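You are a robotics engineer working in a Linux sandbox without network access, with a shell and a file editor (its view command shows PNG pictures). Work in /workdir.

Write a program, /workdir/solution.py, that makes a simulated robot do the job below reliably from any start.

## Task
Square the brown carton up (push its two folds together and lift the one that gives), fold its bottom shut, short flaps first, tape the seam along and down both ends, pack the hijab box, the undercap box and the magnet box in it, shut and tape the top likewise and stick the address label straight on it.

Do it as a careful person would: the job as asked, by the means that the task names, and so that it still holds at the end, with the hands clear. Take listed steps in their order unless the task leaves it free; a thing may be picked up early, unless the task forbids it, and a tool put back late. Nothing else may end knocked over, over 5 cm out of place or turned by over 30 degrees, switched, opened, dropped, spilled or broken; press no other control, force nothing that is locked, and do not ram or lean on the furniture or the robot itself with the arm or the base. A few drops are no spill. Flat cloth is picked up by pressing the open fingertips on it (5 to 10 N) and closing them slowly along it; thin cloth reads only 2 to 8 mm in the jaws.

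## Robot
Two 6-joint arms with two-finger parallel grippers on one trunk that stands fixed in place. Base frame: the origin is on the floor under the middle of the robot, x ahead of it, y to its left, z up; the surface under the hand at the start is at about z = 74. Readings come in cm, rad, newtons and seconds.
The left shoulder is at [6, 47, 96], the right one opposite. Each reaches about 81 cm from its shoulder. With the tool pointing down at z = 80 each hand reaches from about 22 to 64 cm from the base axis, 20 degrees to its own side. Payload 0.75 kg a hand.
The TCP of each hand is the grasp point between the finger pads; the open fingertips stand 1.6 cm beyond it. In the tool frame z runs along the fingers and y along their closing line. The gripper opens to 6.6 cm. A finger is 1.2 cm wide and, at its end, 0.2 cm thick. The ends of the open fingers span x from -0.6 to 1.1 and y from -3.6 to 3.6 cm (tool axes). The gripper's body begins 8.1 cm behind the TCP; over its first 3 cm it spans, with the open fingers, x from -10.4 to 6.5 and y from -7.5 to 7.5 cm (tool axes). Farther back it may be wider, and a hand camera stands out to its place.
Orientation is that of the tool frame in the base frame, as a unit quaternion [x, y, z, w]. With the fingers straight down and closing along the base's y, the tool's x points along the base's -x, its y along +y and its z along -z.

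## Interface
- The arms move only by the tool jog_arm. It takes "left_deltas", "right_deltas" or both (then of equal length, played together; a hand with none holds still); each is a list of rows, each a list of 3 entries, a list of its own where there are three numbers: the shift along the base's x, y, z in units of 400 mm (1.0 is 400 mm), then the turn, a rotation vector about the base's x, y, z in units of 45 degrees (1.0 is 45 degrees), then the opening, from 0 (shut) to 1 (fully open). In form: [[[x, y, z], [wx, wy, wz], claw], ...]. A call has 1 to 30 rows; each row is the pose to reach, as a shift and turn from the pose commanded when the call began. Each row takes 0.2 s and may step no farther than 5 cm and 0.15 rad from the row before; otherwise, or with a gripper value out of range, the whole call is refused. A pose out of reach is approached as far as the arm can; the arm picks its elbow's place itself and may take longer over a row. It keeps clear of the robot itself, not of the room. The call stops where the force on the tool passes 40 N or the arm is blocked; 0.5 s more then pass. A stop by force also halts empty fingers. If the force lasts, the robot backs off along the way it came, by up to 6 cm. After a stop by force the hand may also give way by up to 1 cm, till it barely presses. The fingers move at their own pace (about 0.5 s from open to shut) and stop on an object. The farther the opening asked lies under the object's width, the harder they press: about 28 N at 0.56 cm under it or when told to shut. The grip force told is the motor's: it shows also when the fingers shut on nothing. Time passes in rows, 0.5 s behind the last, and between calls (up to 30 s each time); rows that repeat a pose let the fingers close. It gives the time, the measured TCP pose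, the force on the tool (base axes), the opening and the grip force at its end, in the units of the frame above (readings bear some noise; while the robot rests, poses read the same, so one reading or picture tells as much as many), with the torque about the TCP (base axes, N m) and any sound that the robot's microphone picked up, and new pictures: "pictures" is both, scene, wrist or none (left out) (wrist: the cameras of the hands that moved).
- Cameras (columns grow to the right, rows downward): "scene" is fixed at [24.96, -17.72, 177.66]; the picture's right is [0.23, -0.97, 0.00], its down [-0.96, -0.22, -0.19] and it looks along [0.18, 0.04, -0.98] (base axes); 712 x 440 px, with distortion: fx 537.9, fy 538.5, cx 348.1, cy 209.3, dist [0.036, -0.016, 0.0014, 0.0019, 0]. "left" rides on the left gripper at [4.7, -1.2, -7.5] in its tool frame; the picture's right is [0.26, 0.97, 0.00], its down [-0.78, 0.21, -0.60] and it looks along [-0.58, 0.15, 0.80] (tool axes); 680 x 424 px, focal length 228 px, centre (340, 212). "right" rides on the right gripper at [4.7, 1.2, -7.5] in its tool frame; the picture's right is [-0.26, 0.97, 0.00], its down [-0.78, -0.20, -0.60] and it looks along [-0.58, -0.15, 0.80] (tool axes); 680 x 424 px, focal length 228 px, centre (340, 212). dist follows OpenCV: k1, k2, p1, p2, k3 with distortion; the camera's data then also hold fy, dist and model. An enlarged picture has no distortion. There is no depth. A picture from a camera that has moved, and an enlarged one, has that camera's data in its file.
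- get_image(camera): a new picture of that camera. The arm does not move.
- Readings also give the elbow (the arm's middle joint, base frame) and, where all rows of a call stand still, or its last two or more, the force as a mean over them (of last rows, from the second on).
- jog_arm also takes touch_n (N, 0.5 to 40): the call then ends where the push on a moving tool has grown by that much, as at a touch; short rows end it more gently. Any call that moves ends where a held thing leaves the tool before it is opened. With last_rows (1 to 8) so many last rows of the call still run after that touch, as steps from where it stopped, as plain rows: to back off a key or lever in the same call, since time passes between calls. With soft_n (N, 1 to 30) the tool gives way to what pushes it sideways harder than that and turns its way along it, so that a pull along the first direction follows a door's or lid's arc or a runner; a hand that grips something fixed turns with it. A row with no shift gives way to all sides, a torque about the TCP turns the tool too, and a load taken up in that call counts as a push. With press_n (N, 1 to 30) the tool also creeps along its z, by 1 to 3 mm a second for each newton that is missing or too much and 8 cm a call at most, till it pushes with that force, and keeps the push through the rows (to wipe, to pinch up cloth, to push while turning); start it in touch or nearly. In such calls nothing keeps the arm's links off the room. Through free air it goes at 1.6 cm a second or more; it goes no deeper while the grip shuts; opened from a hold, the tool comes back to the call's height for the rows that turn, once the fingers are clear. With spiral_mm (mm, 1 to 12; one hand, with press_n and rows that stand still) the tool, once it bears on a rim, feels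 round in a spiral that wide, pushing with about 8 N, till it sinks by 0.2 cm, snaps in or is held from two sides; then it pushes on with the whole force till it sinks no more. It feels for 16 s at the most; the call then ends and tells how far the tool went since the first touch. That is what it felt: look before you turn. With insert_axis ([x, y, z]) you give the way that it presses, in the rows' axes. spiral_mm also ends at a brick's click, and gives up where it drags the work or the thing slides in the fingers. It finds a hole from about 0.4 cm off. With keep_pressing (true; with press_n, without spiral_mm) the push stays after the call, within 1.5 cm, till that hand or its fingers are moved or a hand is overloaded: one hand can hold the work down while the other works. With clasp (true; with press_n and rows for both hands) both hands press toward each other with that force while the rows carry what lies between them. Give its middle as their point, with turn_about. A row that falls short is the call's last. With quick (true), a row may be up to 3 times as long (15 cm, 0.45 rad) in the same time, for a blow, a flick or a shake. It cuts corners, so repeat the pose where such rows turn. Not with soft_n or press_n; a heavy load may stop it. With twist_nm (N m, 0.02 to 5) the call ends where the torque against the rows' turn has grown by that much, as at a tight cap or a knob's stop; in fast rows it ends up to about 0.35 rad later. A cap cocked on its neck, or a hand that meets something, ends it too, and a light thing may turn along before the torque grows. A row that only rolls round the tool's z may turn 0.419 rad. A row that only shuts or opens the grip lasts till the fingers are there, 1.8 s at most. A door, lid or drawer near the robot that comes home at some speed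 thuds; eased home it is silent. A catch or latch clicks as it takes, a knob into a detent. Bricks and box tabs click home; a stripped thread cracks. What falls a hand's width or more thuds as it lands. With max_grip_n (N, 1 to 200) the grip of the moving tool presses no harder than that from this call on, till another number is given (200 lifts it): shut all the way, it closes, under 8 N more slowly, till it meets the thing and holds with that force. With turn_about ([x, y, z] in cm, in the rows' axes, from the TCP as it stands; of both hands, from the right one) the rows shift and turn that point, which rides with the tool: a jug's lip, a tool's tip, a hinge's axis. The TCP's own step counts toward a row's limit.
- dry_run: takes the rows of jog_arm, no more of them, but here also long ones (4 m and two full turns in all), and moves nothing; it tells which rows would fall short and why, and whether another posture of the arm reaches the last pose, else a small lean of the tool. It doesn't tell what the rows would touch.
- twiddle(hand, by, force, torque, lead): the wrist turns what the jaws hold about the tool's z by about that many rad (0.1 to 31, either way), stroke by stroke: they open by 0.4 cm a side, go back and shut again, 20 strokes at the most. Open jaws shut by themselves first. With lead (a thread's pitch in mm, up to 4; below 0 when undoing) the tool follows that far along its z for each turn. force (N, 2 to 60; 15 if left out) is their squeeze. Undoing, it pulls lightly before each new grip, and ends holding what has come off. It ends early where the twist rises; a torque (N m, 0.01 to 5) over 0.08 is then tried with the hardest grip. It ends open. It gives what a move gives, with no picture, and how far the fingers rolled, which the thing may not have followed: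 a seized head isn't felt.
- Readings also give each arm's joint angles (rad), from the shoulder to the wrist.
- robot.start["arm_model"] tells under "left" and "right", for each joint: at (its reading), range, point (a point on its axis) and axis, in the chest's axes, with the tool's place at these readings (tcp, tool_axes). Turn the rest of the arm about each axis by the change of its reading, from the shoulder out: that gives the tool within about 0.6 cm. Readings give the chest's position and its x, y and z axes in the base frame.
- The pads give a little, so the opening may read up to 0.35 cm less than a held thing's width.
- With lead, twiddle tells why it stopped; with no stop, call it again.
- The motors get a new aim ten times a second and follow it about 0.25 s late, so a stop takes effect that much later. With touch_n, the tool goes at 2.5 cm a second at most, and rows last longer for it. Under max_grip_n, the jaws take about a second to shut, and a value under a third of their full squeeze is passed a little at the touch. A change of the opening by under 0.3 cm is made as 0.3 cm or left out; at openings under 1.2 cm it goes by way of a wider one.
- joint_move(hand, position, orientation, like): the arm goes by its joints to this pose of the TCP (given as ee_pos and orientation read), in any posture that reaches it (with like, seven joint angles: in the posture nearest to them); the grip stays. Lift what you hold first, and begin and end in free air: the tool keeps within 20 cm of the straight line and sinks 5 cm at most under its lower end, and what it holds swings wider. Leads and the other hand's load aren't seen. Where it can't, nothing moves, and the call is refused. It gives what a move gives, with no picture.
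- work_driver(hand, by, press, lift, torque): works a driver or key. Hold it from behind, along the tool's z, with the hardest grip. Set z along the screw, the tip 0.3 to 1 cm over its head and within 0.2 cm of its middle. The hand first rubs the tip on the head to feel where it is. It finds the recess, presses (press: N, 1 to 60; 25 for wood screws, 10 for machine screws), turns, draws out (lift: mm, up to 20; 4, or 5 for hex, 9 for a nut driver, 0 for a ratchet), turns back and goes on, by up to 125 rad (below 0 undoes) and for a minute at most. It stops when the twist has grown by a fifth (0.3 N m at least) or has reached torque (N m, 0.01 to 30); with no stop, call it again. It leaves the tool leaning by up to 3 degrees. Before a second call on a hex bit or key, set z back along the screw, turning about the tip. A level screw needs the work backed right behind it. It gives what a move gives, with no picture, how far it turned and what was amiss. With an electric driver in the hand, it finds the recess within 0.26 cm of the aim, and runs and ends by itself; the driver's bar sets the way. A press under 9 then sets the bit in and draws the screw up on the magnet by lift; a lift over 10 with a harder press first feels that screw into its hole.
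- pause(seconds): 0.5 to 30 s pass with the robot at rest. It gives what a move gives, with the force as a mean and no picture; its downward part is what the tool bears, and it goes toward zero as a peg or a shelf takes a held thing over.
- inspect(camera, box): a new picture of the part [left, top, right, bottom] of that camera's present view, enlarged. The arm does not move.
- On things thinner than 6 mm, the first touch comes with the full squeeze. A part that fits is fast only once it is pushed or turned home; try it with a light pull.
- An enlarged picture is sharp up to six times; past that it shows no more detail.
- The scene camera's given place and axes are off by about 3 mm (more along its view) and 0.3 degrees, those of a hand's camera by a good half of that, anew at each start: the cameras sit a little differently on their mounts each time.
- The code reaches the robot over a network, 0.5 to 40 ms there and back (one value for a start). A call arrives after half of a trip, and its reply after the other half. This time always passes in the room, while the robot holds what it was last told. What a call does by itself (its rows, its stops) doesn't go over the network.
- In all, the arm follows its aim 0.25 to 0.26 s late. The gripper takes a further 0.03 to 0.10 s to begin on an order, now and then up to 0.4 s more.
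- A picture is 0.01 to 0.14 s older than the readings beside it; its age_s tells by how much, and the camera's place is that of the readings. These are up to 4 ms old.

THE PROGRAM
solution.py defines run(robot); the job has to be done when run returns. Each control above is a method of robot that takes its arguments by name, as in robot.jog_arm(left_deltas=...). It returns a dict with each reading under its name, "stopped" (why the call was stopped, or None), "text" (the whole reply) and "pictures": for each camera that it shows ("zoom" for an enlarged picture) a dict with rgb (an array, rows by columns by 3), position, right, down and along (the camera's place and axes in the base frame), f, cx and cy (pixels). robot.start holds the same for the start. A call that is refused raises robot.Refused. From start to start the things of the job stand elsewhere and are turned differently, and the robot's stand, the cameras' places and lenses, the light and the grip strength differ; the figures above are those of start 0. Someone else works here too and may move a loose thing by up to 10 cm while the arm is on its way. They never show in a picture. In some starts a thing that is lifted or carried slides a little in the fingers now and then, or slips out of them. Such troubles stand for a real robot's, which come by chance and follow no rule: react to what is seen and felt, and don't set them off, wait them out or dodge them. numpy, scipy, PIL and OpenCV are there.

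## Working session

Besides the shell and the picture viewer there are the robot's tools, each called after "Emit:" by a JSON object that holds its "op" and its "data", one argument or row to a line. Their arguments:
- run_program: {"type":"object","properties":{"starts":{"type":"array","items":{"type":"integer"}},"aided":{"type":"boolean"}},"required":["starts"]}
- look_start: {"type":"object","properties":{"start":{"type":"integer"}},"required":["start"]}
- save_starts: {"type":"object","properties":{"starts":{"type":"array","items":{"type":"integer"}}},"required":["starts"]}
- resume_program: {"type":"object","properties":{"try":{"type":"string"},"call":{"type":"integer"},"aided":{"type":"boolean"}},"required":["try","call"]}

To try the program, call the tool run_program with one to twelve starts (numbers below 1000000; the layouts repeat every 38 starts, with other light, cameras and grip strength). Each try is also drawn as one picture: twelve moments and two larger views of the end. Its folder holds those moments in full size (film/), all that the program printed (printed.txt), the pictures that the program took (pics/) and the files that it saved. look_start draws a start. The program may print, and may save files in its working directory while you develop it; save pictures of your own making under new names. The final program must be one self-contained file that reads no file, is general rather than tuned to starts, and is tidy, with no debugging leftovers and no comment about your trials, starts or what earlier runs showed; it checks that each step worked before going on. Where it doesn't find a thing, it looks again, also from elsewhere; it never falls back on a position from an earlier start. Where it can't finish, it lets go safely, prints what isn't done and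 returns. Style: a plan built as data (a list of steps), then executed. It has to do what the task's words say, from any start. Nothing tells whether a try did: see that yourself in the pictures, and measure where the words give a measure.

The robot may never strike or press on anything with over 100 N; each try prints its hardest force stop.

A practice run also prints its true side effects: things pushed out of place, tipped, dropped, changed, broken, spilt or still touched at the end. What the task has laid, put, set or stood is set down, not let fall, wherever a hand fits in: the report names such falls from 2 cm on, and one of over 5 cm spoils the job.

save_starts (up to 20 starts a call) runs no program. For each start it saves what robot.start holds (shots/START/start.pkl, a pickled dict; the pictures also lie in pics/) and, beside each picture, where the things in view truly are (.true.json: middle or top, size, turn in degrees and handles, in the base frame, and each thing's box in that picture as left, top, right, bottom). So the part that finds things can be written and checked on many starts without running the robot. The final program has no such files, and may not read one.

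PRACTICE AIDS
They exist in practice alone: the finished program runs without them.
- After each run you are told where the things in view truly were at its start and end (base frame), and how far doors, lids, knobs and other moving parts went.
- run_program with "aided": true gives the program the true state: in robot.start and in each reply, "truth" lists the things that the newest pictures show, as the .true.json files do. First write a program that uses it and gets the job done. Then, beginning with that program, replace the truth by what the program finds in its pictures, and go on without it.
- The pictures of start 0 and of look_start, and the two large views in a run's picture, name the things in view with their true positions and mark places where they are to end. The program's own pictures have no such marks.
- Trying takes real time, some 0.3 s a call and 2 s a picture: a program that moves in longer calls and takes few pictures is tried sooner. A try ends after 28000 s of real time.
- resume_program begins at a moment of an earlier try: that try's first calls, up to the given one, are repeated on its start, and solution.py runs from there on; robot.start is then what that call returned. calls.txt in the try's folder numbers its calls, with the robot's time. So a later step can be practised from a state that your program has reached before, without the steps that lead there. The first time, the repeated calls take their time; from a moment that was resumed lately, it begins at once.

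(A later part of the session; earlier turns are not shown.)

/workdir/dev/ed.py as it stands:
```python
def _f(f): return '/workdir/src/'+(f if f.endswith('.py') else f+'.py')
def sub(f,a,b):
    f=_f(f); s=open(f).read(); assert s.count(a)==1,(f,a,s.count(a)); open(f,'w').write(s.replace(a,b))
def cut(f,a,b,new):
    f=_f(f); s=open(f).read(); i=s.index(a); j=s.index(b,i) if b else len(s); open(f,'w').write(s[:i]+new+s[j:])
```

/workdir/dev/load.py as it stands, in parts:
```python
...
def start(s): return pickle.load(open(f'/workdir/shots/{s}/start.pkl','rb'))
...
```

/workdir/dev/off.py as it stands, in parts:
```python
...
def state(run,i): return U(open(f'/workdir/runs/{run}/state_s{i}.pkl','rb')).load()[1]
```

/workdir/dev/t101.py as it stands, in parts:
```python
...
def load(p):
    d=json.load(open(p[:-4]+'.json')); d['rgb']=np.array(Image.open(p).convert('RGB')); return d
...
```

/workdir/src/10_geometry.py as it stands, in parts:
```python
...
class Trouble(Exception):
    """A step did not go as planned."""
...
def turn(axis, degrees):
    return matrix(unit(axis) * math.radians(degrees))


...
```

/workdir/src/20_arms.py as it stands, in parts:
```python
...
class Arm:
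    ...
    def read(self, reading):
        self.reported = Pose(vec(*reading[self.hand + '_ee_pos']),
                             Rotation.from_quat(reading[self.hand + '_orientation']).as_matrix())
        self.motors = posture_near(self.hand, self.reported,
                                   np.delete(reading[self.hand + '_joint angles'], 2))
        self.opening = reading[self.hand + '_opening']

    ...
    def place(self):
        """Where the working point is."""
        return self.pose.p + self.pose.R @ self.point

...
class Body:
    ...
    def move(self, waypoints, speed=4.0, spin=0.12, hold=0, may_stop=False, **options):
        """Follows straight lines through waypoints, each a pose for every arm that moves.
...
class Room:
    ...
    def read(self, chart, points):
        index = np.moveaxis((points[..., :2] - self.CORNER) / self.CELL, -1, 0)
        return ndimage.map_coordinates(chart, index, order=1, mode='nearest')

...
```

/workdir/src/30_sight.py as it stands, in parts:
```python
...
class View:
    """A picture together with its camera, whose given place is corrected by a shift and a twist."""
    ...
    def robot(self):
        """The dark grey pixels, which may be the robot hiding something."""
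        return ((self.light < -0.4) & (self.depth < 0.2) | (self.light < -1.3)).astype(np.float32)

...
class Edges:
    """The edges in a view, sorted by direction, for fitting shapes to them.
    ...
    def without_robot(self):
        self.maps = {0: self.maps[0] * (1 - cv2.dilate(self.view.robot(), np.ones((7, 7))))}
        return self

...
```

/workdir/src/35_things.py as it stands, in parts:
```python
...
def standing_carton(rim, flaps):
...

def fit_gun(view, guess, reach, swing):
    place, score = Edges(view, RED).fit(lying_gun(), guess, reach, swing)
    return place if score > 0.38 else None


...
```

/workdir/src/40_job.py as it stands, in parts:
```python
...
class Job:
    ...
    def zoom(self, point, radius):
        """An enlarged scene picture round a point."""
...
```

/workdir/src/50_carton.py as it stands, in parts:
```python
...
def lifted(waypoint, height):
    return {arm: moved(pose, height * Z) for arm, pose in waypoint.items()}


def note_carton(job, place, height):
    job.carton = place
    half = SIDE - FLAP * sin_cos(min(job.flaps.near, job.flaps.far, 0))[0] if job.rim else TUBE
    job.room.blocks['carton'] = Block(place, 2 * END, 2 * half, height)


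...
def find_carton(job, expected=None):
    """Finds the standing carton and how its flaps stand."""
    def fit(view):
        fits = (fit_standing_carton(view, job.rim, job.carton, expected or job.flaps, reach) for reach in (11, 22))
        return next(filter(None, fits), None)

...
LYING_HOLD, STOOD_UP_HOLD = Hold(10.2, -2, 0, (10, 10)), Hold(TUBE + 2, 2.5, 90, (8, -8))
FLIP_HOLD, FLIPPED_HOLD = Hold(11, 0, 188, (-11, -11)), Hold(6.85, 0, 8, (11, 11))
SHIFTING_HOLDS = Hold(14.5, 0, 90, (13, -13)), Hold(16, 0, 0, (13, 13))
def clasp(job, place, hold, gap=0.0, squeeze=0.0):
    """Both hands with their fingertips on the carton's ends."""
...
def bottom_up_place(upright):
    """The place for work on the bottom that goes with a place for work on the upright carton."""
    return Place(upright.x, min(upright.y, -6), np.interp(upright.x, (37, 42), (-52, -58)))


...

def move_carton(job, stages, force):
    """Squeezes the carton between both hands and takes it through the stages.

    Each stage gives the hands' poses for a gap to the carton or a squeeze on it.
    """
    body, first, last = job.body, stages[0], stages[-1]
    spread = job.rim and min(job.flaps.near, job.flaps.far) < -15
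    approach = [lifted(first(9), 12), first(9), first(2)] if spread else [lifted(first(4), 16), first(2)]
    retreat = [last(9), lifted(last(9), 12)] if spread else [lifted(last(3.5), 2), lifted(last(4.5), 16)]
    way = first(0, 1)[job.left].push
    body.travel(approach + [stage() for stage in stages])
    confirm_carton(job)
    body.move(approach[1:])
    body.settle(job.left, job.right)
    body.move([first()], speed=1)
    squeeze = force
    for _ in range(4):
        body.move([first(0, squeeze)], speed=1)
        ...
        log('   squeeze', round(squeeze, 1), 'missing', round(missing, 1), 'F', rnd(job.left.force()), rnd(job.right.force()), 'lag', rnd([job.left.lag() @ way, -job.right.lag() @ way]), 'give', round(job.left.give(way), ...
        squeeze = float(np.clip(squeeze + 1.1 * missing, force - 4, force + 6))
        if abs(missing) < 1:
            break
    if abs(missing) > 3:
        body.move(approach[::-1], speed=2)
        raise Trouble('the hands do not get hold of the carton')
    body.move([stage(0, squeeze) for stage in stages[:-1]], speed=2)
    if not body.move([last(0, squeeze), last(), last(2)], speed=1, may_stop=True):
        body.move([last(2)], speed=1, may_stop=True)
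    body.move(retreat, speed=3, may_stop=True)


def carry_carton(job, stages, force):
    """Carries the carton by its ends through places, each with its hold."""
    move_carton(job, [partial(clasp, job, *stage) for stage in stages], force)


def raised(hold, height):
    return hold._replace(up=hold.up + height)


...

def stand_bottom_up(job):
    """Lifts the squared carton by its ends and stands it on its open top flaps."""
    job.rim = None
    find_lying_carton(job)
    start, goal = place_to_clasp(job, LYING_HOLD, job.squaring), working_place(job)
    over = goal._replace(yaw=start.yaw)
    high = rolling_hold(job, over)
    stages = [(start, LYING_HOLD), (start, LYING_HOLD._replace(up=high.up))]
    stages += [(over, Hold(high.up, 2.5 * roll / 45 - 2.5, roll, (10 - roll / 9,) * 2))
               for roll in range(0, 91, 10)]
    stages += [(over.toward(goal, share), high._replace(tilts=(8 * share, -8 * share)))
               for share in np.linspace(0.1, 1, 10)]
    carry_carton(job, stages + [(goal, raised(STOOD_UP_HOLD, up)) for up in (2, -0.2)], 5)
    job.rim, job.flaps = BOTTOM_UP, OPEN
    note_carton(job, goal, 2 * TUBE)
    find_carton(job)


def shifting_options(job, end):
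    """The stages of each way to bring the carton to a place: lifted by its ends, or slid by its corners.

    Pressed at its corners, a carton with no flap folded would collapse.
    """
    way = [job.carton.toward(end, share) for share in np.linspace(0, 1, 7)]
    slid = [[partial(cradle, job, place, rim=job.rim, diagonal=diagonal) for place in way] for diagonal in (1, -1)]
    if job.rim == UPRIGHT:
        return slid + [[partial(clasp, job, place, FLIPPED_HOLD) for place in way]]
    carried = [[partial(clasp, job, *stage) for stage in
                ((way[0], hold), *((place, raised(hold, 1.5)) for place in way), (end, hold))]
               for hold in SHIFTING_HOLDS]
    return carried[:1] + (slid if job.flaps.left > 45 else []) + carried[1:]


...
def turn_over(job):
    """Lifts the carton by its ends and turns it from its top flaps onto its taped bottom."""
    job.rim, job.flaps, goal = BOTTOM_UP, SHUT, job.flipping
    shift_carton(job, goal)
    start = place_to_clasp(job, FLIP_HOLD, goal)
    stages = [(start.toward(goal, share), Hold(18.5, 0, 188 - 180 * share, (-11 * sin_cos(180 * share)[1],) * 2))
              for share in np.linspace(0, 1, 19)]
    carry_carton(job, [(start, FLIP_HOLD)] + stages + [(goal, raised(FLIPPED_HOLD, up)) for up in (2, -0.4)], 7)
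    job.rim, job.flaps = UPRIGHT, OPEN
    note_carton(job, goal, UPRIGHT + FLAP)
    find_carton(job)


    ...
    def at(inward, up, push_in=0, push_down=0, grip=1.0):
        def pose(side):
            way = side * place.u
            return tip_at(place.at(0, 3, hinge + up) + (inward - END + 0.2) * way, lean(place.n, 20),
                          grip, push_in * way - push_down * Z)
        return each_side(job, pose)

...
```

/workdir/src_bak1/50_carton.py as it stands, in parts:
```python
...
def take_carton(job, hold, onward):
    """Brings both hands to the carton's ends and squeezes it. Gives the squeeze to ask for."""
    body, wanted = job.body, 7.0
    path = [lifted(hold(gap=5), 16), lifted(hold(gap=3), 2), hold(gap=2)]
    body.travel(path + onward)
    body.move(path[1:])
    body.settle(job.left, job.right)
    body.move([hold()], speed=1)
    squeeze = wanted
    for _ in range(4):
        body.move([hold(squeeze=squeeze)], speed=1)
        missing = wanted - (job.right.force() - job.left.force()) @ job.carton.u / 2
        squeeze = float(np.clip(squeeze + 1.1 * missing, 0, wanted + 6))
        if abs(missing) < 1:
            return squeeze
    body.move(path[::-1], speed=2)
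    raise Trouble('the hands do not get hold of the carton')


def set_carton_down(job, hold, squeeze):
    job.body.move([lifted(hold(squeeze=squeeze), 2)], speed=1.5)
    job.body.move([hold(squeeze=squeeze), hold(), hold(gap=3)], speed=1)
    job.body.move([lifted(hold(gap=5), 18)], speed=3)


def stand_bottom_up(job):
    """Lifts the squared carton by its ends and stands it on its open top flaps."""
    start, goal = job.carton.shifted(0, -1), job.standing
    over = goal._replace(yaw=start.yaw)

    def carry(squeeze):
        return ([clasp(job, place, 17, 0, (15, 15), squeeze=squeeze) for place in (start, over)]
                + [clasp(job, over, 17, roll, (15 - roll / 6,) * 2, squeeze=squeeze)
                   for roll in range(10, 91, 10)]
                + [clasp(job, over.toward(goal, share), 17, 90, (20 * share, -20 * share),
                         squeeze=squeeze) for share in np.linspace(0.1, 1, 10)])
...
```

Emit:
{"op": "resume_program", "data": {
  "try": "192_start125",
  "call": 165,
  "aided": true
}}

```text
start 125: the program ran to its end; ended at 331 s after 1 calls; force stops 0; side effects: swap carton right is still touched; swap carton left is still touched; picture: runs/197_start125/film.png
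truly, at the start (base frame, cm): brown carton middle [41.6, -6.8, 74.2], turned -58.0 degrees; hijab box middle [44.3, 21.5, 75.9], turned -99.0 degrees; brown carton inside top [37.8, -9.1, 81.8], turned -58.0 degrees; undercap box middle [32.9, 17.1, 75.7], turned 25.0 degrees; magnet box middle [38.8, 38.4, 75.3], turned -69.0 degrees; address label middle [64.2, 25.5, 81.5], turned -115.0 degrees; brown carton left bottom flap middle [32.5, -8.3, 74.8], turned to 0.0 degrees (shut 90.0, open 0.0); brown carton front bottom flap middle [34.0, -11.5, 74.2], turned to 0.0 degrees (shut 90.0, open 0.0); brown carton left wall middle [39.7, -3.8, 74.8], turned to 2.0 degrees (shut 90.0, open 0.0); brown carton left top flap middle [46.9, 0.7, 74.8], turned to 0.0 degrees (shut 90.0, open 0.0); brown carton front top flap middle [49.1, -2.1, 74.2], turned to 0.0 degrees (shut 90.0, open 0.0); brown carton back bottom flap middle [42.0, -24.2, 75.1], turned to 0.0 degrees (shut 90.0, open 0.0); rung bracket middle [44.1, 45.5, 76.1], turned -86.0 degrees; rung bracket middle [38.3, 45.5, 76.1], turned -90.0 degrees; rung bracket middle [49.9, 45.5, 76.1], turned -94.0 degrees; label feeder middle [66.5, 24.4, 77.7], turned -115.0 degrees
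truly, at the end (base frame, cm): brown carton middle [27.7, -7.0, 97.3], turned -85.0 degrees; hijab box middle [55.4, 36.8, 75.9], turned 16.0 degrees; brown carton inside top [36.5, -6.3, 97.9], turned -85.0 degrees; undercap box middle [31.5, 35.7, 75.7], turned 92.0 degrees; magnet box middle [38.8, 38.4, 75.3], turned -69.0 degrees; address label middle [64.2, 25.5, 81.5], turned -115.0 degrees; brown carton right wall middle [35.4, -17.5, 94.1], turned to 91.7 degrees (shut 90.0, open 0.0); brown carton left wall middle [33.6, 4.8, 93.7], turned to 91.7 degrees (shut 90.0, open 0.0); brown carton left bottom flap middle [37.3, 5.3, 101.3], turned to -0.0 degrees (shut 90.0, open 0.0); brown carton right bottom flap middle [39.2, -17.0, 101.8], turned to 0.0 degrees (shut 90.0, open 0.0); brown carton right top flap middle [31.7, -17.9, 86.5], turned to 0.1 degrees (shut 90.0, open 0.0); brown carton left top flap middle [29.9, 4.4, 86.1], turned to -0.0 degrees (shut 90.0, open 0.0); brown carton back wall middle [41.4, -5.6, 90.5], turned to 88.3 degrees (shut 90.0, open 0.0); brown carton back bottom flap middle [45.3, -5.1, 98.5], turned to 0.0 degrees (shut 90.0, open 0.0); brown carton back top flap middle [37.4, -6.1, 82.6], turned to 0.0 degrees (shut 90.0, open 0.0); brown carton front bottom flap middle [31.6, -6.6, 105.3], turned to 1.2 degrees (shut 90.0, open 0.0)
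truly, parts that move: brown carton left bottom flap turns from 90 (shut) to 0 (open) degrees: 0 at the start, 0 to 0 on the way, -0 at the end; brown carton front bottom flap turns from 90 (shut) to 0 (open) degrees: 0 at the start, 0 to 1.2 on the way, 1.2 at the end; brown carton left wall turns from 90 (shut) to 0 (open) degrees: 2 at the start, 2 to 92.6 on the way, 91.7 at the end; brown carton left top flap turns from 90 (shut) to 0 (open) degrees: 0 at the start, 0 to 0 on the way, -0 at the end; brown carton front top flap turns from 90 (shut) to 0 (open) degrees: 0 at the start, 0 to 0.2 on the way, 0.2 at the end; brown carton back bottom flap turns from 90 (shut) to 0 (open) degrees: 0 at the start, 0 to 0 on the way, 0 at the end; brown carton right bottom flap turns from 90 (shut) to 0 (open) degrees: 0 at the start, 0 to 0 on the way, 0 at the end; brown carton right wall turns from 90 (shut) to 0 (open) degrees: 92.6 at the start, 91.7 to 92.6 on the way, 91.7 at the end
brown carton [27.7, -7.0, 97.3] -85.0 116 None
brown carton right wall [35.4, -17.5, 94.1] None None 91.7
brown carton left wall [33.6, 4.8, 93.7] None None 91.7
brown carton back wall [41.4, -5.6, 90.5] None None 88.3
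[37.87, 7.07, 93.94] [40.79, -19.36, 95.23] time: 331.2
left_ee_pos: [37.87, 7.07, 93.94]
left_orientation: [0.035, 0.711, -0.698, 0.085]
left_contact_force: [-8.6, 12.6, 4.4]
left_moment: [0.18, -0.03, -0.01]
left_opening: 4.0
left_gripper_force: 0.3
left_joint angles: [0.581, 0.511, 0.0, 2.046, -1.009, -1.218, 1.883]
left_elbow: [22.61, 36.
```

```bash
cd /workdir; cat dev/off.py; ls runs/193_start125/pics runs/194_start125/pics runs/196_start145/pics runs/195_start145/pics| tr '\n' ' '; cat src/10_geometry.py | sed -n 25,119p
```

```text
import sys,glob,pickle,time,numpy as np,cv2
src='\n\n'.join(open(f).read() for f in sorted(glob.glob('/workdir/src/[0-9]*.py'))); log=lambda *a:None; rnd=lambda x:np.round(np.array(x,float),1).tolist(); exec(src)
class U(pickle.Unpickler):
    def persistent_load(s,n): return globals().get(n) or type(n,(),{})
def state(run,i): return U(open(f'/workdir/runs/{run}/state_s{i}.pkl','rb')).load()[1]
runs/193_start125/pics: 185_zoom.json 185_zoom.png 186_zoom.json 186_zoom.png 191_scene.json 191_scene.png 193_scene.json 193_scene.png 195_scene.json 195_scene.png 197_scene.json 197_scene.png 199_scene.json 199_scene.png 201_scene.json 201_scene.png 203_scene.json 203_scene.png 205_scene.json 205_scene.png 207_scene.json 207_scene.png 209_scene.json 209_scene.png 211_scene.json 211_scene.png 213_scene.json 213_scene.png 215_scene.json 215_scene.png 219_zoom.json 219_zoom.png  runs/194_start125/pics: 200_scene.json 200_scene.png  runs/195_start145/pics: 252_scene.json 252_scene.png  runs/196_start145/pics: 254_scene.json 254_scene.png 

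class Trouble(Exception):
    """A step did not go as planned."""


def vec(*values):
    return np.array(values, float)


def norm(v):
    return float(np.linalg.norm(v))


def unit(v):
    return np.asarray(v, float) / norm(v)


def sin_cos(degrees):
    return math.sin(math.radians(degrees)), math.cos(math.radians(degrees))


def heading(degrees):
    sin, cos = sin_cos(degrees)
    return vec(cos, sin, 0)


def bearing(v):
    return math.degrees(math.atan2(v[1], v[0]))


def wrap(angle, period=360):
    return (angle + period / 2) % period - period / 2


def matrix(rotation_vector):
    return Rotation.from_rotvec(rotation_vector).as_matrix()


def rotvec(R):
    return Rotation.from_matrix(R).as_rotvec()


def turn(axis, degrees):
    return matrix(unit(axis) * math.radians(degrees))


def lean(direction, tilt, roll=0):
    """Tool axes with the fingers tilted from straight down toward a level direction.

    Without roll the fingers close across that direction and the camera hangs below them.
    """
    sin, cos = sin_cos(tilt)
    z, y = sin * direction - cos * Z, np.cross(Z, direction)
    return np.column_stack([np.cross(y, z), y, z]) @ turn(Z, roll)


class Place(namedtuple('Place', 'x y yaw')):
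    """Where a thing stands on the table. Its length lies along u, and n points across it."""

    @property
    def u(self):
        return heading(self.yaw)

    @property
    def n(self):
        return heading(self.yaw + 90)

    @property
    def axes(self):
        return np.column_stack([self.u, self.n, Z])

    def at(self, along=0.0, across=0.0, up=0.0):
        return vec(self.x, self.y, TABLE) + self.axes @ (along, across, up)

    def world(self, points):
        return self.at() + np.asarray(points) @ self.axes.T

    def local(self, points):
        return (np.asarray(points) - self.at()) @ self.axes

    def shifted(self, along=0.0, across=0.0):
        return Place(*self.at(along, across)[:2], self.yaw)

    def both_ways(self):
        return [self, self._replace(yaw=wrap(self.yaw + 180))]

    def toward(self, other, share):
        return Place(*(a + (b - a) * share for a, b in zip(self, other)))

    def near(self, other, distance, angle, period=180):
        return (norm(self.at() - other.at()) <= distance
                and abs(wrap(self.yaw - other.yaw, period)) <= angle)
```

```bash
cd /workdir/dev; python - <<'E'
from ed import *
sub('35_things','''def fit_gun(view, guess''','''def fit_tipped_carton(view, place, pivot, height):
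    """How far the open carton, carried at this height over a place, has tipped toward its far side."""
    edges, upright = Edges(view).without_robot(), standing_carton(BOTTOM_UP, OPEN)

    def evidence(angle):
        faces = [(face - pivot) @ turn(X, angle) + pivot + height * Z for face in upright]
        return edges.evidence(faces, edges.fit(faces, place, 1.6, 5)[0]) - abs(angle) / 8

    log('   tipped', [round(evidence(angle)) for angle in range(-48, 49, 6)])
    return max(range(-48, 49, 6), key=evidence)


def fit_gun(view, guess''')
E
cat > t113.py <<'E'
exec(open('/workdir/dev/off.py').read()); log=print
import json
from PIL import Image
def view(job,p):
    d=json.load(open(p+'.json')); d['rgb']=np.array(Image.open(p+'.png').convert('RGB')); return View(d,*job.camera_error)
for run,pic,h,yaw,true in (('192_start125','193_start125/pics/209_scene',5.5,-57,6),('192_start125','193_start125/pics/211_scene',2,None,6),('192_start125','193_start125/pics/213_scene',0,None,0),('192_start125','194_start125/pics/200_scene',2,None,37),('192_start145','196_start145/pics/254_scene',2,None,30),('192_start145','195_start145/pics/252_scene',5.5,-91,6),('192_start125','197_start125/pics/'+glob.glob('/workdir/runs/197_start125/pics/*.png')[0].split('/')[-1][:-4],5.5,-85,26)):
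    job=state(run,3); goal=bottom_up_place(job.standing); goal=goal._replace(yaw=yaw or goal.yaw)
    t=time.time(); print(true,fit_tipped_carton(view(job,'/workdir/runs/'+pic),goal,vec(0,2.5,TUBE+2),h),time.time()-t)
E
python t113.py
```

```text
   tipped [24, 9, 9, 17, 0, -10, -2, 0, 12, 55, 34, 33, 23, 21, 18, 17, 9]
6 6 9.75522756576538
   tipped [12, 9, 6, 11, -13, -6, -4, 4, 12, 44, 24, 28, 19, 12, 12, 18, 9]
6 6 9.409610509872437
   tipped [15, 18, 13, 18, 21, 42, 32, 20, 43, 36, 22, 23, 9, 11, 18, 0, -11]
0 0 9.271109819412231
   tipped [-9, -9, -13, -27, -20, -2, -5, -19, -24, -14, -8, -3, 7, 19, 39, 16, 2]
37 36 7.133873224258423
   tipped [-10, -14, -26, -28, -35, -32, -31, -26, -11, -23, -28, -14, -6, 54, 15, -23, -45]
30 30 9.778303384780884
   tipped [-7, 1, 28, 3, -12, 2, 11, 12, 22, 55, 13, 3, -26, 1, -30, -22, -29]
6 6 10.63644528388977
   tipped [-2, -23, -26, -25, -25, -20, -29, -6, -20, -8, 10, 25, 55, 42, 13, 1, -4]
26 24 10.530357837677002
```

```bash
cd /workdir/dev; python - <<'E'
from ed import *
cut('35_things','def fit_tipped_carton','def fit_gun(','''def fit_tipped_carton(view, place, pivot, height):
    """How far the open carton, carried at this height over a place, is seen to tip toward its far side."""
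    edges = Edges(view).without_robot()

    def merit(angle, shear):
        faces = [(face - pivot) @ turn(X, angle) + pivot + height * Z
                 for face in standing_carton(BOTTOM_UP, OPEN._replace(shear=shear))]
        return edges.evidence(faces, edges.fit(faces, place, 1.6, 5)[0]) - abs(angle) / 4

    best, angle = max((merit(angle, shear), angle) for angle in range(-48, 49, 6) for shear in (0, 8))
    log('   tipped', angle, round(best), 'upright', round(max(merit(a, s) for a in (0, 6) for s in (0, 8))))
    return angle if best > 18 else 0


''')
sub('50_carton','''def move_carton(job, stages, force):
    """Squeezes the carton between both hands and takes it through the stages.

    Each stage gives the hands' poses for a gap to the carton or a squeeze on it.
    """
    body, first, last = job.body, stages[0], stages[-1]
    spread = job.rim and min(job.flaps.near, job.flaps.far) < -15
    approach = [lifted(first(9), 12), first(9), first(2)] if spread else [lifted(first(4), 16), first(2)]
    retreat = [last(9), lifted(last(9), 12)] if spread else [lifted(last(3.5), 2), lifted(last(4.5), 16)]
''','''def is_spread(job):
    return job.rim and min(job.flaps.near, job.flaps.far) < -15


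def take_carton(job, stages, force):
    """Squeezes the carton between both hands and takes it through all stages but the last.

    Each stage gives the hands' poses for a gap to the carton or a squeeze on it. Gives the squeeze.
    """
    body, first = job.body, stages[0]
    approach = [lifted(first(9), 12), first(9), first(2)] if is_spread(job) else [lifted(first(4), 16), first(2)]
''')
cut('50_carton','    if not body.move([last(0, squeeze), last(), last(2)]','def raised(','''    return squeeze


def leave_carton(job, last, squeeze):
    """Brings the carton to its last stage, and takes the hands off it."""
    retreat = [last(9), lifted(last(9), 12)] if is_spread(job) else [lifted(last(3.5), 2), lifted(last(4.5), 16)]
    if not job.body.move([last(0, squeeze), last(), last(2)], speed=1, may_stop=True):
        job.body.move([last(2)], speed=1, may_stop=True)
    job.body.move(retreat, speed=3, may_stop=True)


def move_carton(job, stages, force):
    leave_carton(job, stages[-1], take_carton(job, stages, force))


def clasps(job, stages):
    """The stages for carrying the carton by its ends through places, each with its hold."""
    return [partial(clasp, job, *stage) for stage in stages]


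''')
sub('50_carton','''def stand_bottom_up(job):''','''def righted_hold(job, place, height, squeeze):
    """Rolls the hands until the carried carton hangs upright enough to stand. Gives their hold then."""
    hold = STOOD_UP_HOLD
    for _ in range(3):
        view = job.zoom(place.at(up=TUBE + height + 3), 20)
        tipped = fit_tipped_carton(view, place, vec(0, hold.across, hold.up), height)
        if -20 < tipped < 10:
            break
        hold = hold._replace(roll=np.clip(hold.roll - tipped, 35, 145))
        job.body.move([clasp(job, place, raised(hold, height), 0, squeeze)], spin=0.08)
    return hold


def stand_bottom_up(job):''')
sub('50_carton','''    carry_carton(job, stages + [(goal, raised(STOOD_UP_HOLD, up)) for up in (2, -0.2)], 5)
    job.rim, job.flaps = BOTTOM_UP, OPEN
    note_carton(job, goal, 2 * TUBE)
    find_carton(job)
''','''    stages += [(goal, raised(STOOD_UP_HOLD, up)) for up in (3.2, -0.2)]
    squeeze = take_carton(job, clasps(job, stages), 5)
    leave_carton(job, partial(clasp, job, goal, raised(righted_hold(job, goal, 3.2, squeeze), -0.2)), squeeze)
    job.rim, job.flaps = BOTTOM_UP, OPEN
    note_carton(job, goal, 2 * TUBE)
    find_carton(job)
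    if min(job.flaps.near, job.flaps.far) > 60:
        raise Trouble('the carton does not stand')
''')
sub('50_carton','''    carried = [[partial(clasp, job, *stage) for stage in
                ((way[0], hold), *((place, raised(hold, 1.5)) for place in way), (end, hold))]
               for hold in SHIFTING_HOLDS]''','''    carried = [clasps(job, [(way[0], hold), *((place, raised(hold, 1.5)) for place in way), (end, hold)])
               for hold in SHIFTING_HOLDS]''')
sub('50_carton','''    carry_carton(job, [(start, FLIP_HOLD)] + stages + [(goal, raised(FLIPPED_HOLD, up)) for up in (2, -0.4)], 7)
''','''    stages += [(goal, raised(FLIPPED_HOLD, up)) for up in (2, -0.4)]
    move_carton(job, clasps(job, [(start, FLIP_HOLD)] + stages), 7)
''')
E
grep -n 'carry_carton\|move_carton' ../src/*.py; cd ..; sed -n '/^def take_carton/,/^def raised/p' src/50_carton.py; grep -A30 '>> 2 ' runs/192_start131/log.txt | cut -c1-230 | head -50; sed -n 114,160p runs/192_start131/calls.txt | tr '\n' ';'
```

```text
../src/50_carton.py:355:def move_carton(job, stages, force):
../src/50_carton.py:456:        move_carton(job, stages, 4 if stages[0].func is cradle else 5)
../src/50_carton.py:473:    move_carton(job, clasps(job, [(start, FLIP_HOLD)] + stages), 7)
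def take_carton(job, stages, force):
    """Squeezes the carton between both hands and takes it through all stages but the last.

    Each stage gives the hands' poses for a gap to the carton or a squeeze on it. Gives the squeeze.
    """
    body, first = job.body, stages[0]
    approach = [lifted(first(9), 12), first(9), first(2)] if is_spread(job) else [lifted(first(4), 16), first(2)]
    way = first(0, 1)[job.left].push
    body.travel(approach + [stage() for stage in stages])
    confirm_carton(job)
    body.move(approach[1:])
    body.settle(job.left, job.right)
    body.move([first()], speed=1)
    squeeze = force
    for _ in range(4):
        body.move([first(0, squeeze)], speed=1)
        # The softer an arm is, the better it tells the force.
        missing = force - np.average([-job.left.force() @ way, job.right.force() @ way],
                                     weights=[arm.give(way) ** 2 for arm in body.arms])
        log('   squeeze', round(squeeze, 1), 'missing', round(missing, 1), 'F', rnd(job.left.force()), rnd(job.right.force()), 'lag', rnd([job.left.lag() @ way, -job.right.lag() @ way]), 'give', round(job.left.give(way), 2), round(job.right.give(way), 2))
        squeeze = float(np.clip(squeeze + 1.1 * missing, force - 4, force + 6))
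        if abs(missing) < 1:
            break
    if abs(missing) > 3:
        body.move(approach[::-1], speed=2)
        raise Trouble('the hands do not get hold of the carton')
    body.move([stage(0, squeeze) for stage in stages[:-1]], speed=2)
    return squeeze


def leave_carton(job, last, squeeze):
    """Brings the carton to its last stage, and takes the hands off it."""
    retreat = [last(9), lifted(last(9), 12)] if is_spread(job) else [lifted(last(3.5), 2), lifted(last(4.5), 16)]
    if not job.body.move([last(0, squeeze), last(), last(2)], speed=1, may_stop=True):
        job.body.move([last(2)], speed=1, may_stop=True)
    job.body.move(retreat, speed=3, may_stop=True)


def move_carton(job, stages, force):
    leave_carton(job, stages[-1], take_carton(job, stages, force))


def clasps(job, stages):
    """The stages for carrying the carton by its ends through places, each with its hold."""
    return [partial(clasp, job, *stage) for stage in stages]


def raised(hold, height):
>> 2 square the carton up call 114 t=184 18:03:57
   fit_flat_carton [38.2, -7.3, -90.3] TRUE [38.5, -8.0, -91.0] 21.1s
   fit_flat_carton [38.4, -7.3, -90.2] TRUE [38.5, -8.0, -91.0] 2.3s
   fit_flat_carton [37.4, -12.3, -91.7] TRUE [37.3, -13.0, -91.0] 20.1s
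   fit_flat_carton [37.6, -12.8, -92.8] TRUE [37.3, -13.0, -91.0] 1.7s
   fit_flat_carton [35.4, -13.3, -89.3] TRUE [35.5, -14.1, -89.0] 17.5s
   fit_flat_carton [35.2, -13.8, -88.7] TRUE [35.5, -14.1, -89.0] 2.0s
   fit_lying_carton ([36.6, -10.9, -87.0], 50) TRUE [36.6, -11.5, -87.0] {'lw': 50, 'bw': 130, 'lbf': 0, 'rbf': 0, 'ltf': 0, 'bbf': 0, 'rtf': 0, 'btf': 0, 'fbf': 0, 'ftf': 0} (74.4, 1) 6.3s
   !! call 154 stopped in row 7 (right hand): the force on the tool passed its limit at 42 N (the readings are from after the stop); the commanded pose is now the measured one 
XX call 154 Trouble('the arm stopped (stopped in row 7 (right hand): the force on the tool passed its limit at 42 N (the readings are from after the stop); the commanded pose is now the measured one)') move:436 < go:441 < raise_fo
   fit_flat_carton [29.5, 2.5, -90.4] TRUE [41.0, -15.0, -112.0] 15.9s
   !! call 163 stopped in row 10 (right hand): the force on the tool passed its limit at 48 N (the readings are from after the stop); the commanded pose is now the measured one 
XX call 163 Trouble('the arm stopped (stopped in row 10 (right hand): the force on the tool passed its limit at 48 N (the readings are from after the stop); the commanded pose is now the measured one)') move:436 < _sweep:515 < tra
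   fit_flat_carton [29.8, -16.8, -88.3] TRUE [27.3, -6.8, -108.0] 20.6s
   !! call 170 stopped in row 9 (right hand): the force on the tool passed its limit at 52 N (the readings are from after the stop); the commanded pose is now the measured one 
XX call 170 Trouble('the arm stopped (stopped in row 9 (right hand): the force on the tool passed its limit at 52 N (the readings are from after the stop); the commanded pose is now the measured one)') move:436 < _sweep:515 < trav
   fit_flat_carton [29.8, -6.7, -89.8] TRUE [27.1, -6.9, -100.0] 21.0s
   !! call 177 stopped in row 10 (right hand): the force on the tool passed its limit at 40 N (the readings are from after the stop); the commanded pose is now the measured one 
XX call 177 Trouble('the arm stopped (stopped in row 10 (right hand): the force on the tool passed its limit at 40 N (the readings are from after the stop); the commanded pose is now the measured one)') move:436 < _sweep:515 < tra
END ['square the carton up'] 303.8 18:07:19
114 184.5 s inspect;115 186.2 s jog_arm;116 186.3 s get_image;117 193.6 s jog_arm;118 194.3 s jog_arm;119 194.3 s get_image;120 196.9 s jog_arm;121 199.5 s jog_arm;122 201.5 s jog_arm;123 204.5 s jog_arm;124 204.6 s get_image;125 212.1 s jog_arm;126 212.8 s jog_arm;127 212.9 s get_image;128 215.3 s jog_arm;129 217.0 s jog_arm;130 218.9 s jog_arm;131 222.2 s jog_arm;132 222.3 s get_image;133 229.3 s jog_arm;134 230.2 s jog_arm;135 231.0 s jog_arm;136 231.0 s get_image;137 232.2 s jog_arm;138 232.9 s jog_arm;139 233.7 s jog_arm;140 234.5 s jog_arm;141 235.2 s jog_arm;142 236.0 s jog_arm;143 237.3 s jog_arm;144 238.1 s jog_arm;145 238.8 s jog_arm;146 239.7 s jog_arm;147 240.4 s jog_arm;148 241.2 s jog_arm;149 241.9 s jog_arm;150 243.1 s jog_arm;151 245.9 s jog_arm;152 248.1 s jog_arm;153 248.1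 s inspect;154 252.5 s jog_arm;155 253.8 s jog_arm;156 255.5 s jog_arm;157 258.1 s jog_arm;158 258.8 s joint_move;159 259.6 s jog_arm;160 260.3 s joint_move;
```

```bash
cd /workdir; cat > solution.py <<'E'
def run(robot):
    r=robot.get_image(camera='scene'); robot.get_image(camera='right')
    for t in r['truth']:
        if t['name'].startswith('brown') and 'centre' in t and ('wall' in t['name'] or t['name']=='brown carton'):
            print(t['name'],t['centre'],t.get('yaw'),t.get('tilt'),t.get('now'))
    print(robot.start['text'][:1100])
E
```

```text
(no output)
```

Emit:
{"op": "resume_program", "data": {
  "try": "192_start131",
  "call": 154,
  "aided": true
}}

```text
start 131: the program ran to its end; ended at 253 s after 2 calls; force stops 1, the hardest at 42 N; side effects: swap carton right is still touched; swap carton back is still touched; swap carton left is still touched; picture: runs/198_start131/film.png
truly, at the start (base frame, cm): brown carton middle [38.5, -8.0, 74.2], turned -91.0 degrees; hijab box middle [35.2, 7.8, 75.9], turned 177.0 degrees; brown carton inside top [34.0, -7.9, 81.8], turned -91.0 degrees; undercap box middle [33.3, 17.3, 75.7], turned 1.0 degrees; magnet box middle [55.8, 26.2, 75.3], turned 68.0 degrees; address label middle [53.6, 12.3, 81.5], turned -80.0 degrees; brown carton back wall middle [38.3, -23.0, 75.1], turned to 178.0 degrees (shut 90.0, open 0.0); brown carton back bottom flap middle [29.5, -22.9, 75.1], turned to 0.0 degrees (shut 90.0, open 0.0); brown carton back top flap middle [47.2, -23.1, 75.1], turned to 0.0 degrees (shut 90.0, open 0.0); brown carton left wall middle [38.5, -4.5, 74.8], turned to 2.0 degrees (shut 90.0, open 0.0); brown carton front bottom flap middle [29.6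, -7.9, 74.2], turned to 0.0 degrees (shut 90.0, open 0.0); brown carton front top flap middle [47.4, -8.1, 74.2], turned to 0.0 degrees (shut 90.0, open 0.0); brown carton left bottom flap middle [30.0, -4.4, 74.8], turned to 0.0 degrees (shut 90.0, open 0.0); brown carton left top flap middle [47.0, -4.6, 74.8], turned to 0.0 degrees (shut 90.0, open 0.0); rung bracket middle [32.5, 35.5, 76.1], turned -94.0 degrees; rung bracket middle [38.3, 35.5, 76.1], turned -90.0 degrees
truly, at the end (base frame, cm): brown carton middle [36.8, -11.5, 74.5], turned -87.0 degrees; hijab box middle [44.8, 27.8, 75.9], turned 14.0 degrees; brown carton inside top [32.4, -11.9, 82.1], turned -87.0 degrees; undercap box middle [31.8, 27.8, 75.7], turned -91.0 degrees; magnet box middle [55.8, 26.2, 75.3], turned 68.0 degrees; address label middle [53.6, 12.3, 81.5], turned -80.0 degrees; brown carton left wall middle [36.2, -1.1, 82.4], turned to 85.8 degrees (shut 90.0, open 0.0); brown carton right wall middle [37.5, -23.4, 81.8], turned to 85.8 degrees (shut 90.0, open 0.0); brown carton back wall middle [36.9, -13.0, 89.7], turned to 94.2 degrees (shut 90.0, open 0.0); brown carton left bottom flap middle [27.8, -1.6, 82.4], turned to 0.0 degrees (shut 90.0, open 0.0); brown carton left top flap middle [44.7, -0.6, 82.4], turned to 0.0 degrees (shut 90.0, open 0.0); brown carton right bottom flap middle [29.0, -23.9, 81.8], turned to 0.0 degrees (shut 90.0, open 0.0); brown carton back bottom flap middle [28.1, -13.5, 89.8], turned to 0.0 degrees (shut 90.0, open 0.0); brown carton right top flap middle [46.0, -22.9, 81.8], turned to 0.1 degrees (shut 90.0, open 0.0); brown carton back top flap middle [45.8, -12.5, 89.7], turned to 0.0 degrees (shut 90.0, open 0.0); brown carton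 front bottom flap middle [28.0, -12.0, 74.5], turned to 0.1 degrees (shut 90.0, open 0.0)
truly, parts that move: brown carton back wall turns from 90 (shut) to 0 (open) degrees: 178 at the start, 94.2 to 178 on the way, 94.2 at the end; brown carton back bottom flap turns from 90 (shut) to 0 (open) degrees: 0 at the start, 0 to 0 on the way, 0 at the end; brown carton back top flap turns from 90 (shut) to 0 (open) degrees: 0 at the start, 0 to 0 on the way, 0 at the end; brown carton left wall turns from 90 (shut) to 0 (open) degrees: 2 at the start, 2 to 85.8 on the way, 85.8 at the end; brown carton front bottom flap turns from 90 (shut) to 0 (open) degrees: 0 at the start, 0 to 0.1 on the way, 0.1 at the end; brown carton front top flap turns from 90 (shut) to 0 (open) degrees: 0 at the start, 0 to 0.2 on the way, 0.2 at the end; brown carton left bottom flap turns from 90 (shut) to 0 (open) degrees: 0 at the start, 0 to 0 on the way, 0 at the end; brown carton left top flap turns from 90 (shut) to 0 (open) degrees: 0 at the start, 0 to 0 on the way, 0 at the end
brown carton [36.8, -11.5, 74.5] -87.0 1 None
brown carton left wall [36.2, -1.1, 82.4] None None 85.8
brown carton back wall [36.9, -13.0, 89.7] None None 94.2
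time: 252.5
left_ee_pos: [36.15, 0.88, 75.8]
left_orientation: [-0.058, 0.945, -0.323, 0.003]
left_contact_force: [1.1, 0.0, 1.2]
left_moment: [-0.07, 0.04, -0.04]
left_opening: 0.0
left_gripper_force: 6.5
left_joint angles: [0.859, 0.749, 0.0, 1.66, 1.141, 0.414, -0.021]
left_elbow: [22.2, 28.2, 113.89]
right_ee_pos: [36.62, -23.01, 91.83]
right_orientation: [0.045, 0.978, 0.203, -0.002]
right_contact_force: [5.6, 2.0, 4.2]
right_moment: [-0.2, 0.26, 0.04]
right_opening: 4.0
right_gripper_force: 0.4
right_joint angles: [0.487, 0.086, 0.0, 2.019, 0.463, 0.881, 0.307]
right_elbow: [13.5, -42.99, 125.38]
right joints allow a turn about the tool's z of: [2.618, -3.316]
chest position: [-0.04, 0.0, 96.0]
chest axes: [[1.0, 0.0001, 0.0002], [-0.0001, 1.0, -0.0001], [-0.0002, 0.0001, 1.0]]
stops so far: 1, the hardest at 42 N
stopped in row 7 (right hand): the force on the tool passed its limit at 42 N (the readings are from after the stop); the commanded pose is now the measured one
```

```bash
cd /workdir; cat src/70_parking.py; grep -A14 '>> 1 ' runs/192_start127/log.txt | cut -c1-220
```

```text
# --------------------------------------------------------------------------------------------
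# Making room: the boxes wait where they are out of the way and can be taken to be packed
# --------------------------------------------------------------------------------------------

# How far the fingers are tilted along the box, and how far along it they hold it.
Grasp = namedtuple('Grasp', 'tilt along')
SPREAD = 34


def take(count, things):
    return list(itertools.islice(things, count))


def on_box(box, grasp, place=Place(0, 0, 0)):
    return Pose(place.at(grasp.along, 0, box.size[2] - 0.6), lean(place.u, grasp.tilt), 1)


def packing_grasp(box):
    """The grasp that keeps the hand's camera inside the wall when the box lies across the carton."""
    return Grasp(22, min(3.0, box.size[0] / 2 - 3.2))


def descent_points(pose):
    return np.vstack([outer_points(moved(pose, up * Z)) for up in (0, 5)])


def can_reach(job, pose, without, spare=0.4, hand='left'):
    """Whether a hand can come down to a pose."""
    if slack(hand, pose) < 3.5:
        return False
    points = descent_points(pose)
    return (job.room.clearance(points, without) > spare and points[:, 2].min() > TABLE + 0.2
            and best_posture(hand, [moved(pose, 6 * Z), pose])[1] > -0.03)


def possible_grasps(job, box, place, without):
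    """The grasps that take a box from a place, each with the way round that it goes with."""
    far = box.size[0] / 2 - 2.2
    for spare, tilt, along, way in itertools.product((1.0, 0.4), (0, 15, -15, 28, -28, 40), (0, -far, far),
                                                     place.both_ways()):
        if can_reach(job, on_box(box, Grasp(tilt, along), way), without, spare):
            yield Grasp(tilt, along), way


def footprint(box, step=1.4):
    length, width, _ = box.size
    return grid((-length / 2, length / 2), (-width / 2, width / 2), 1, step).reshape(-1, 3)


# Where the fingertip begins, its shift, how hard it presses down, and where that brings the box.
Nudge = namedtuple('Nudge', 'tip shift press end')


def nudges(box, start):
    """The ways for a fingertip to move a box: by pushing against a side, or by bearing on its top."""
    length, width, height = box.size
    spread = (length ** 2 + width ** 2) / 12
    for distance, side in itertools.product((2, 4, 7, 10), (0, 90, 180, 270)):
        way, half = heading(start.yaw + side), (width if side % 180 else length) / 2
        for offset in length * vec(-0.35, -0.15, 0, 0.15, 0.35) if side % 180 and distance < 5 else (0,):
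            share = distance / (spread + offset ** 2)
            x, y, _ = start.at() + spread * share * way
            yield Nudge(start.at(up=1.2) + offset * np.cross(Z, way) - (half + 1.8) * way, (distance + 1.3) * way,
                        0, Place(x, y, start.yaw - math.degrees(offset * share)))
    for distance, way in itertools.product((4, 7, 10, 13), map(heading, range(0, 360, 15))):
        x, y, _ = start.at() + distance * way
        # Borne on too near its leading edge, the box would tip over it.
        lead = (vec(length, width) / 2 - 0.9 * height) * (way @ start.axes)[:2]
        yield Nudge(start.at(*lead, height), distance * way, 6, Place(x, y, start.yaw))


def nudging_plan(job, box):
    """An arm, its pose and a nudge that bring a box within the left hand's grasp, or nearer to it."""
    def ease(place):
        return (len(take(5, possible_grasps(job, box, place, [box.name])))
                - max(52.0, norm((place.at() - SHOULDER['left'])[:2])))

    start, options = job.boxes[box], []
    for nudge in nudges(box, start):
        swept = np.vstack([start.toward(nudge.end, share).world(footprint(box)) for share in (0.3, 0.6, 1)])
        if (job.room.clearance(swept, [box.name]) > 0.2 and job.room.clearance(swept, MOVABLE) > 0.6
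                and job.room.elbow_room(swept).min() > 0.5):
            # A push against a side is less sure of its end, and less so the farther out the box is.
            doubt = 0 if nudge.press else np.interp(nudge.end.x, (50, 60), (0, 4))
            options.append((ease(nudge.end) - norm(nudge.shift) / 6 - doubt, nudge))
    least = ease(start) - 1
    for _, nudge in sorted((option for option in options if option[0] > least), key=lambda option: -option[0]):
        tilts, touched = ((12, 24, 35, 43), [box.name]) if nudge.press else ((15, 30, 45, 58), [])
        for tilt, arm, swing, roll in itertools.product(tilts, job.body.arms, (0, 25, -25, 50, -50), (0, 90, -90)):
            pose = tip_at(nudge.tip, lean(heading(bearing(nudge.tip - SHOULDER[arm.hand]) + swing), tilt, roll), 0)
            if (can_reach(job, pose, touched, hand=arm.hand)
                    and can_reach(job, moved(pose, nudge.shift), [box.name], hand=arm.hand)):
                return arm, pose, nudge
    return None


def open_carton(place):
    return Block(place, 2 * END, 2 * (SIDE + FLAP * sin_cos(SPREAD)[0]), UPRIGHT + FLAP)


def needed_points(job):
    """The low points that the carton and the hands take up until the boxes are packed."""
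    if job.rim == UPRIGHT:
        points = [floor_points(job.standing), hands_points([cradle(job, job.standing, 2)])]
    else:
        points = [standing_points(job, job.standing), flipping_points(job, job.flipping)]
    if job.rim is None:
        slide = [job.carton.toward(job.squaring, share) for share in np.linspace(0, 1, 6)]
        points += [squaring_points(job, job.squaring)] + [flat_points(place) for place in slide]
    points = np.vstack(points)
    return points[points[:, 2] < TABLE + 4.8]


class Spots:
    """The places where a box could wait if it were the only one: its own first, then the roomiest.

    margin is the room to keep where a touch would do no harm: to the carton and the other boxes.
    """

    def __init__(self, job, box, margin):
        room, needed = job.room, spatial.cKDTree(needed_points(job)[:, :2])
        self.box, self.margin, hold = box, margin, on_box(box, packing_grasp(box))
        self.body, self.hand = Place(0, 0, 0).world(footprint(box)), descent_points(hold)
        self.places = np.array(job.boxes[box].both_ways() + list(itertools.product(
            np.arange(26.5, 58), np.arange(6, 42), range(0, 360, 15))))
        self.spare = np.full(len(self.places), 1.0)
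        self._need(4.0, [hold.p - WRIST_TO_TCP * hold.R[:, 2]],
                   lambda wrists: ARM_LENGTH - np.linalg.norm(wrists - SHOULDER['left'], axis=-1))
        self._need(0.5, self.body, room.elbow_room)
        self._need(0.7, self.body, partial(room.distances, without=MOVABLE))
        self._need(margin, self.hand, partial(block_distance, open_carton(job.standing)))
        self._need(0.5, self.hand, partial(room.distances, without=MOVABLE))
        self._need(0.6 + 0.6 * margin, Place(0, 0, 0).world(footprint(box, 0.7)),
                   lambda points: needed.query(points[..., :2], distance_upper_bound=3)[0])
        own = (self.places[:, :2] == job.boxes[box][:2]).all(axis=1)
        away = np.linalg.norm(self.places[:, :2] - job.standing[:2], axis=1)
        order = np.argsort(-(9 * own + self.spare + away / 100))
        self.places = self.places[np.r_[order[:50], order[50::1 + len(order) // 600]]]

    def _world(self, points):
        (x, y, z), (middle_x, middle_y, yaw) = np.transpose(points), self.places.T[..., None]
        sin, cos = np.sin(np.radians(yaw)), np.cos(np.radians(yaw))
        return np.stack(np.broadcast_arrays(middle_x + x * cos - y * sin, middle_y + x * sin + y * cos, z),
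                        axis=-1)

    def _need(self, least, points, distance):
        spare = np.minimum(self.spare, distance(self._world(points)).min(axis=1) - least)
        self.places, self.spare = self.places[spare > 0], spare[spare > 0]

    def clear_of(self, blocks, with_fingers=False):
        """For each block, which spots keep the box clear of it."""
        points = self._world(np.vstack([self.body, self.hand[with_fingers & (self.hand[:, 2] < TABLE + 6)]]))
        return np.array([block_distance(block, points).min(axis=1) > 0.7 + self.margin / 2 for block in blocks],
                        bool).reshape(len(blocks), len(points))


class Parking:
    """A search for moves that bring the boxes to spots where none blocks the hand's way to another."""

    def __init__(self, job, boxes, margin):
        self.job, self.spots, self.together = job, {box: Spots(job, box, margin) for box in boxes}, {}
        for first, later in itertools.combinations(boxes, 2):
            blocks = [Block(Place(*place), *later.size) for place in self.spots[later].places]
            self.together[later, first] = self.spots[first].clear_of(blocks, with_fingers=True)
            self.together[first, later] = self.together[later, first].T

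    def plan(self):
        return self._moves({box: np.ones(len(spots.places), bool) for box, spots in self.spots.items()})

    def _goals(self, box, options):
        """The spots that are free for a box now, each with the options that it leaves to the others."""
        blocks = [self.job.room.blocks[other.name] for other in self.job.boxes if other != box]
        for index in np.flatnonzero(options[box] & self.spots[box].clear_of(blocks).all(axis=0)):
            left = {other: options[other] & self.together[box, other][index] for other in options if other != box}
            if all(map(np.any, left.values())) and all(self.together[a, b][np.ix_(left[a], left[b])].any()
                                                       for a, b in itertools.combinations(left, 2)):
                yield Place(*self.spots[box].places[index]), left

    def _moves(self, options):
        """The moves, or None. options tells which spots are open to each box that still needs one."""
        job = self.job
        for box in options:
            start, tried = job.boxes[box], []
            grasps = take(6, possible_grasps(job, box, start, [box.name]))
            for goal, left in self._goals(box, options):
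                stays, hold = goal.near(start, 0.01, 0.01), on_box(box, packing_grasp(box), goal)
                if len(tried) == 10 or not (stays or grasps):
                    break
                if (any(goal.near(place, 1.5, 20) for place in tried)
                        or best_posture('left', [moved(hold, 6 * Z), hold])[1] < 0.05):
                    continue
                moves = ((box, grasp, way, end) for grasp, way in grasps for end in goal.both_ways()
                         if can_reach(job, on_box(box, grasp, end), [box.name]))
                moves = [] if stays else take(1, moves)
                if stays or moves:
                    tried.append(goal)
                    note_box(job, box, goal)
                    rest = self._moves(left)
                    note_box(job, box, start)
                    if rest is not None:
                        return moves + rest
        return None if options else []
>> 1 move the boxes out of the way call 64 t=95 18:00:59
   find_boxes h [45.6, 9.2, 178.4] T ([45.4, 9.2, 75.9], 178.0) u [38.4, 19.4, 178.5] T ([38.2, 19.3, 75.7], -1.0) m [33.1, 6.3, 95.8] T ([32.9, 6.3, 75.3], 95.0) 33.7s
   choose_parking [37.0, -4.0, -49.0] [41.0, -10.0, -73.0] u [0.0, 0.0] [34.5, 28.0, 0.0] m [15.0, -1.0] [29.5, 21.0, 90.0] h [0.0, -4.6] [39.5, 22.0, -180.0] 248.1s
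   look_closely undercap box [38.7, 19.4, 180.3] exp [38.4, 19.4, 178.5] TRUE ([38.2, 19.3, 75.7], -1.0, 0) 1.6s
   hold_now undercap box [1.7, 0.0, -0.0] -0.1 0.65
   look_closely magnet box [33.2, 6.4, 97.9] exp [33.1, 6.3, 95.8] TRUE ([32.9, 6.3, 75.3], 95.0, 0) 2.3s
   hold_now magnet box [-0.0, 0.0, 0.1] -0.2 0.96
   look_closely hijab box [45.5, 9.7, 0.2] exp [45.6, 9.2, -1.6] TRUE ([45.4, 9.2, 75.9], 178.0, 0) 3.1s
   hold_now hijab box [-0.3, 0.0, -0.0] -2.3 0.89
   find_boxes h [39.8, 21.9, 179.2] T ([39.6, 21.9, 75.9], -1.0) u [36.8, 27.7, -2.1] T ([36.6, 27.7, 75.7], 178.0) m [29.2, 20.8, 89.1] T ([29.1, 20.8, 75.3], 89.0) 28.0s
XX call 135 Trouble('there is no room for the boxes beside the carton') choose_parking:2691 < g:3081 < make_room:2713
   find_boxes h [39.8, 22.0, 179.1] T ([39.6, 21.9, 75.9], -1.0) u [36.8, 27.7, -182.2] T ([36.6, 27.7, 75.7], 178.0) m [29.3, 20.8, 89.1] T ([29.1, 20.8, 75.3], 89.0) 21.4s
XX call 141 Trouble('there is no room for the boxes beside the carton') choose_parking:2691 < g:3081 < make_room:2713
   find_boxes h [39.7, 22.0, 178.9] T ([39.6, 21.9, 75.9], -1.0) u [36.9, 27.7, -182.3] T ([36.6, 27.7, 75.7], 178.0) m [29.2, 20.8, 89.1] T ([29.1, 20.8, 75.3], 89.0) 21.8s
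XX call 147 Trouble('there is no room for the boxes beside the carton') choose_parking:2691 < g:3081 < make_room:2713
```

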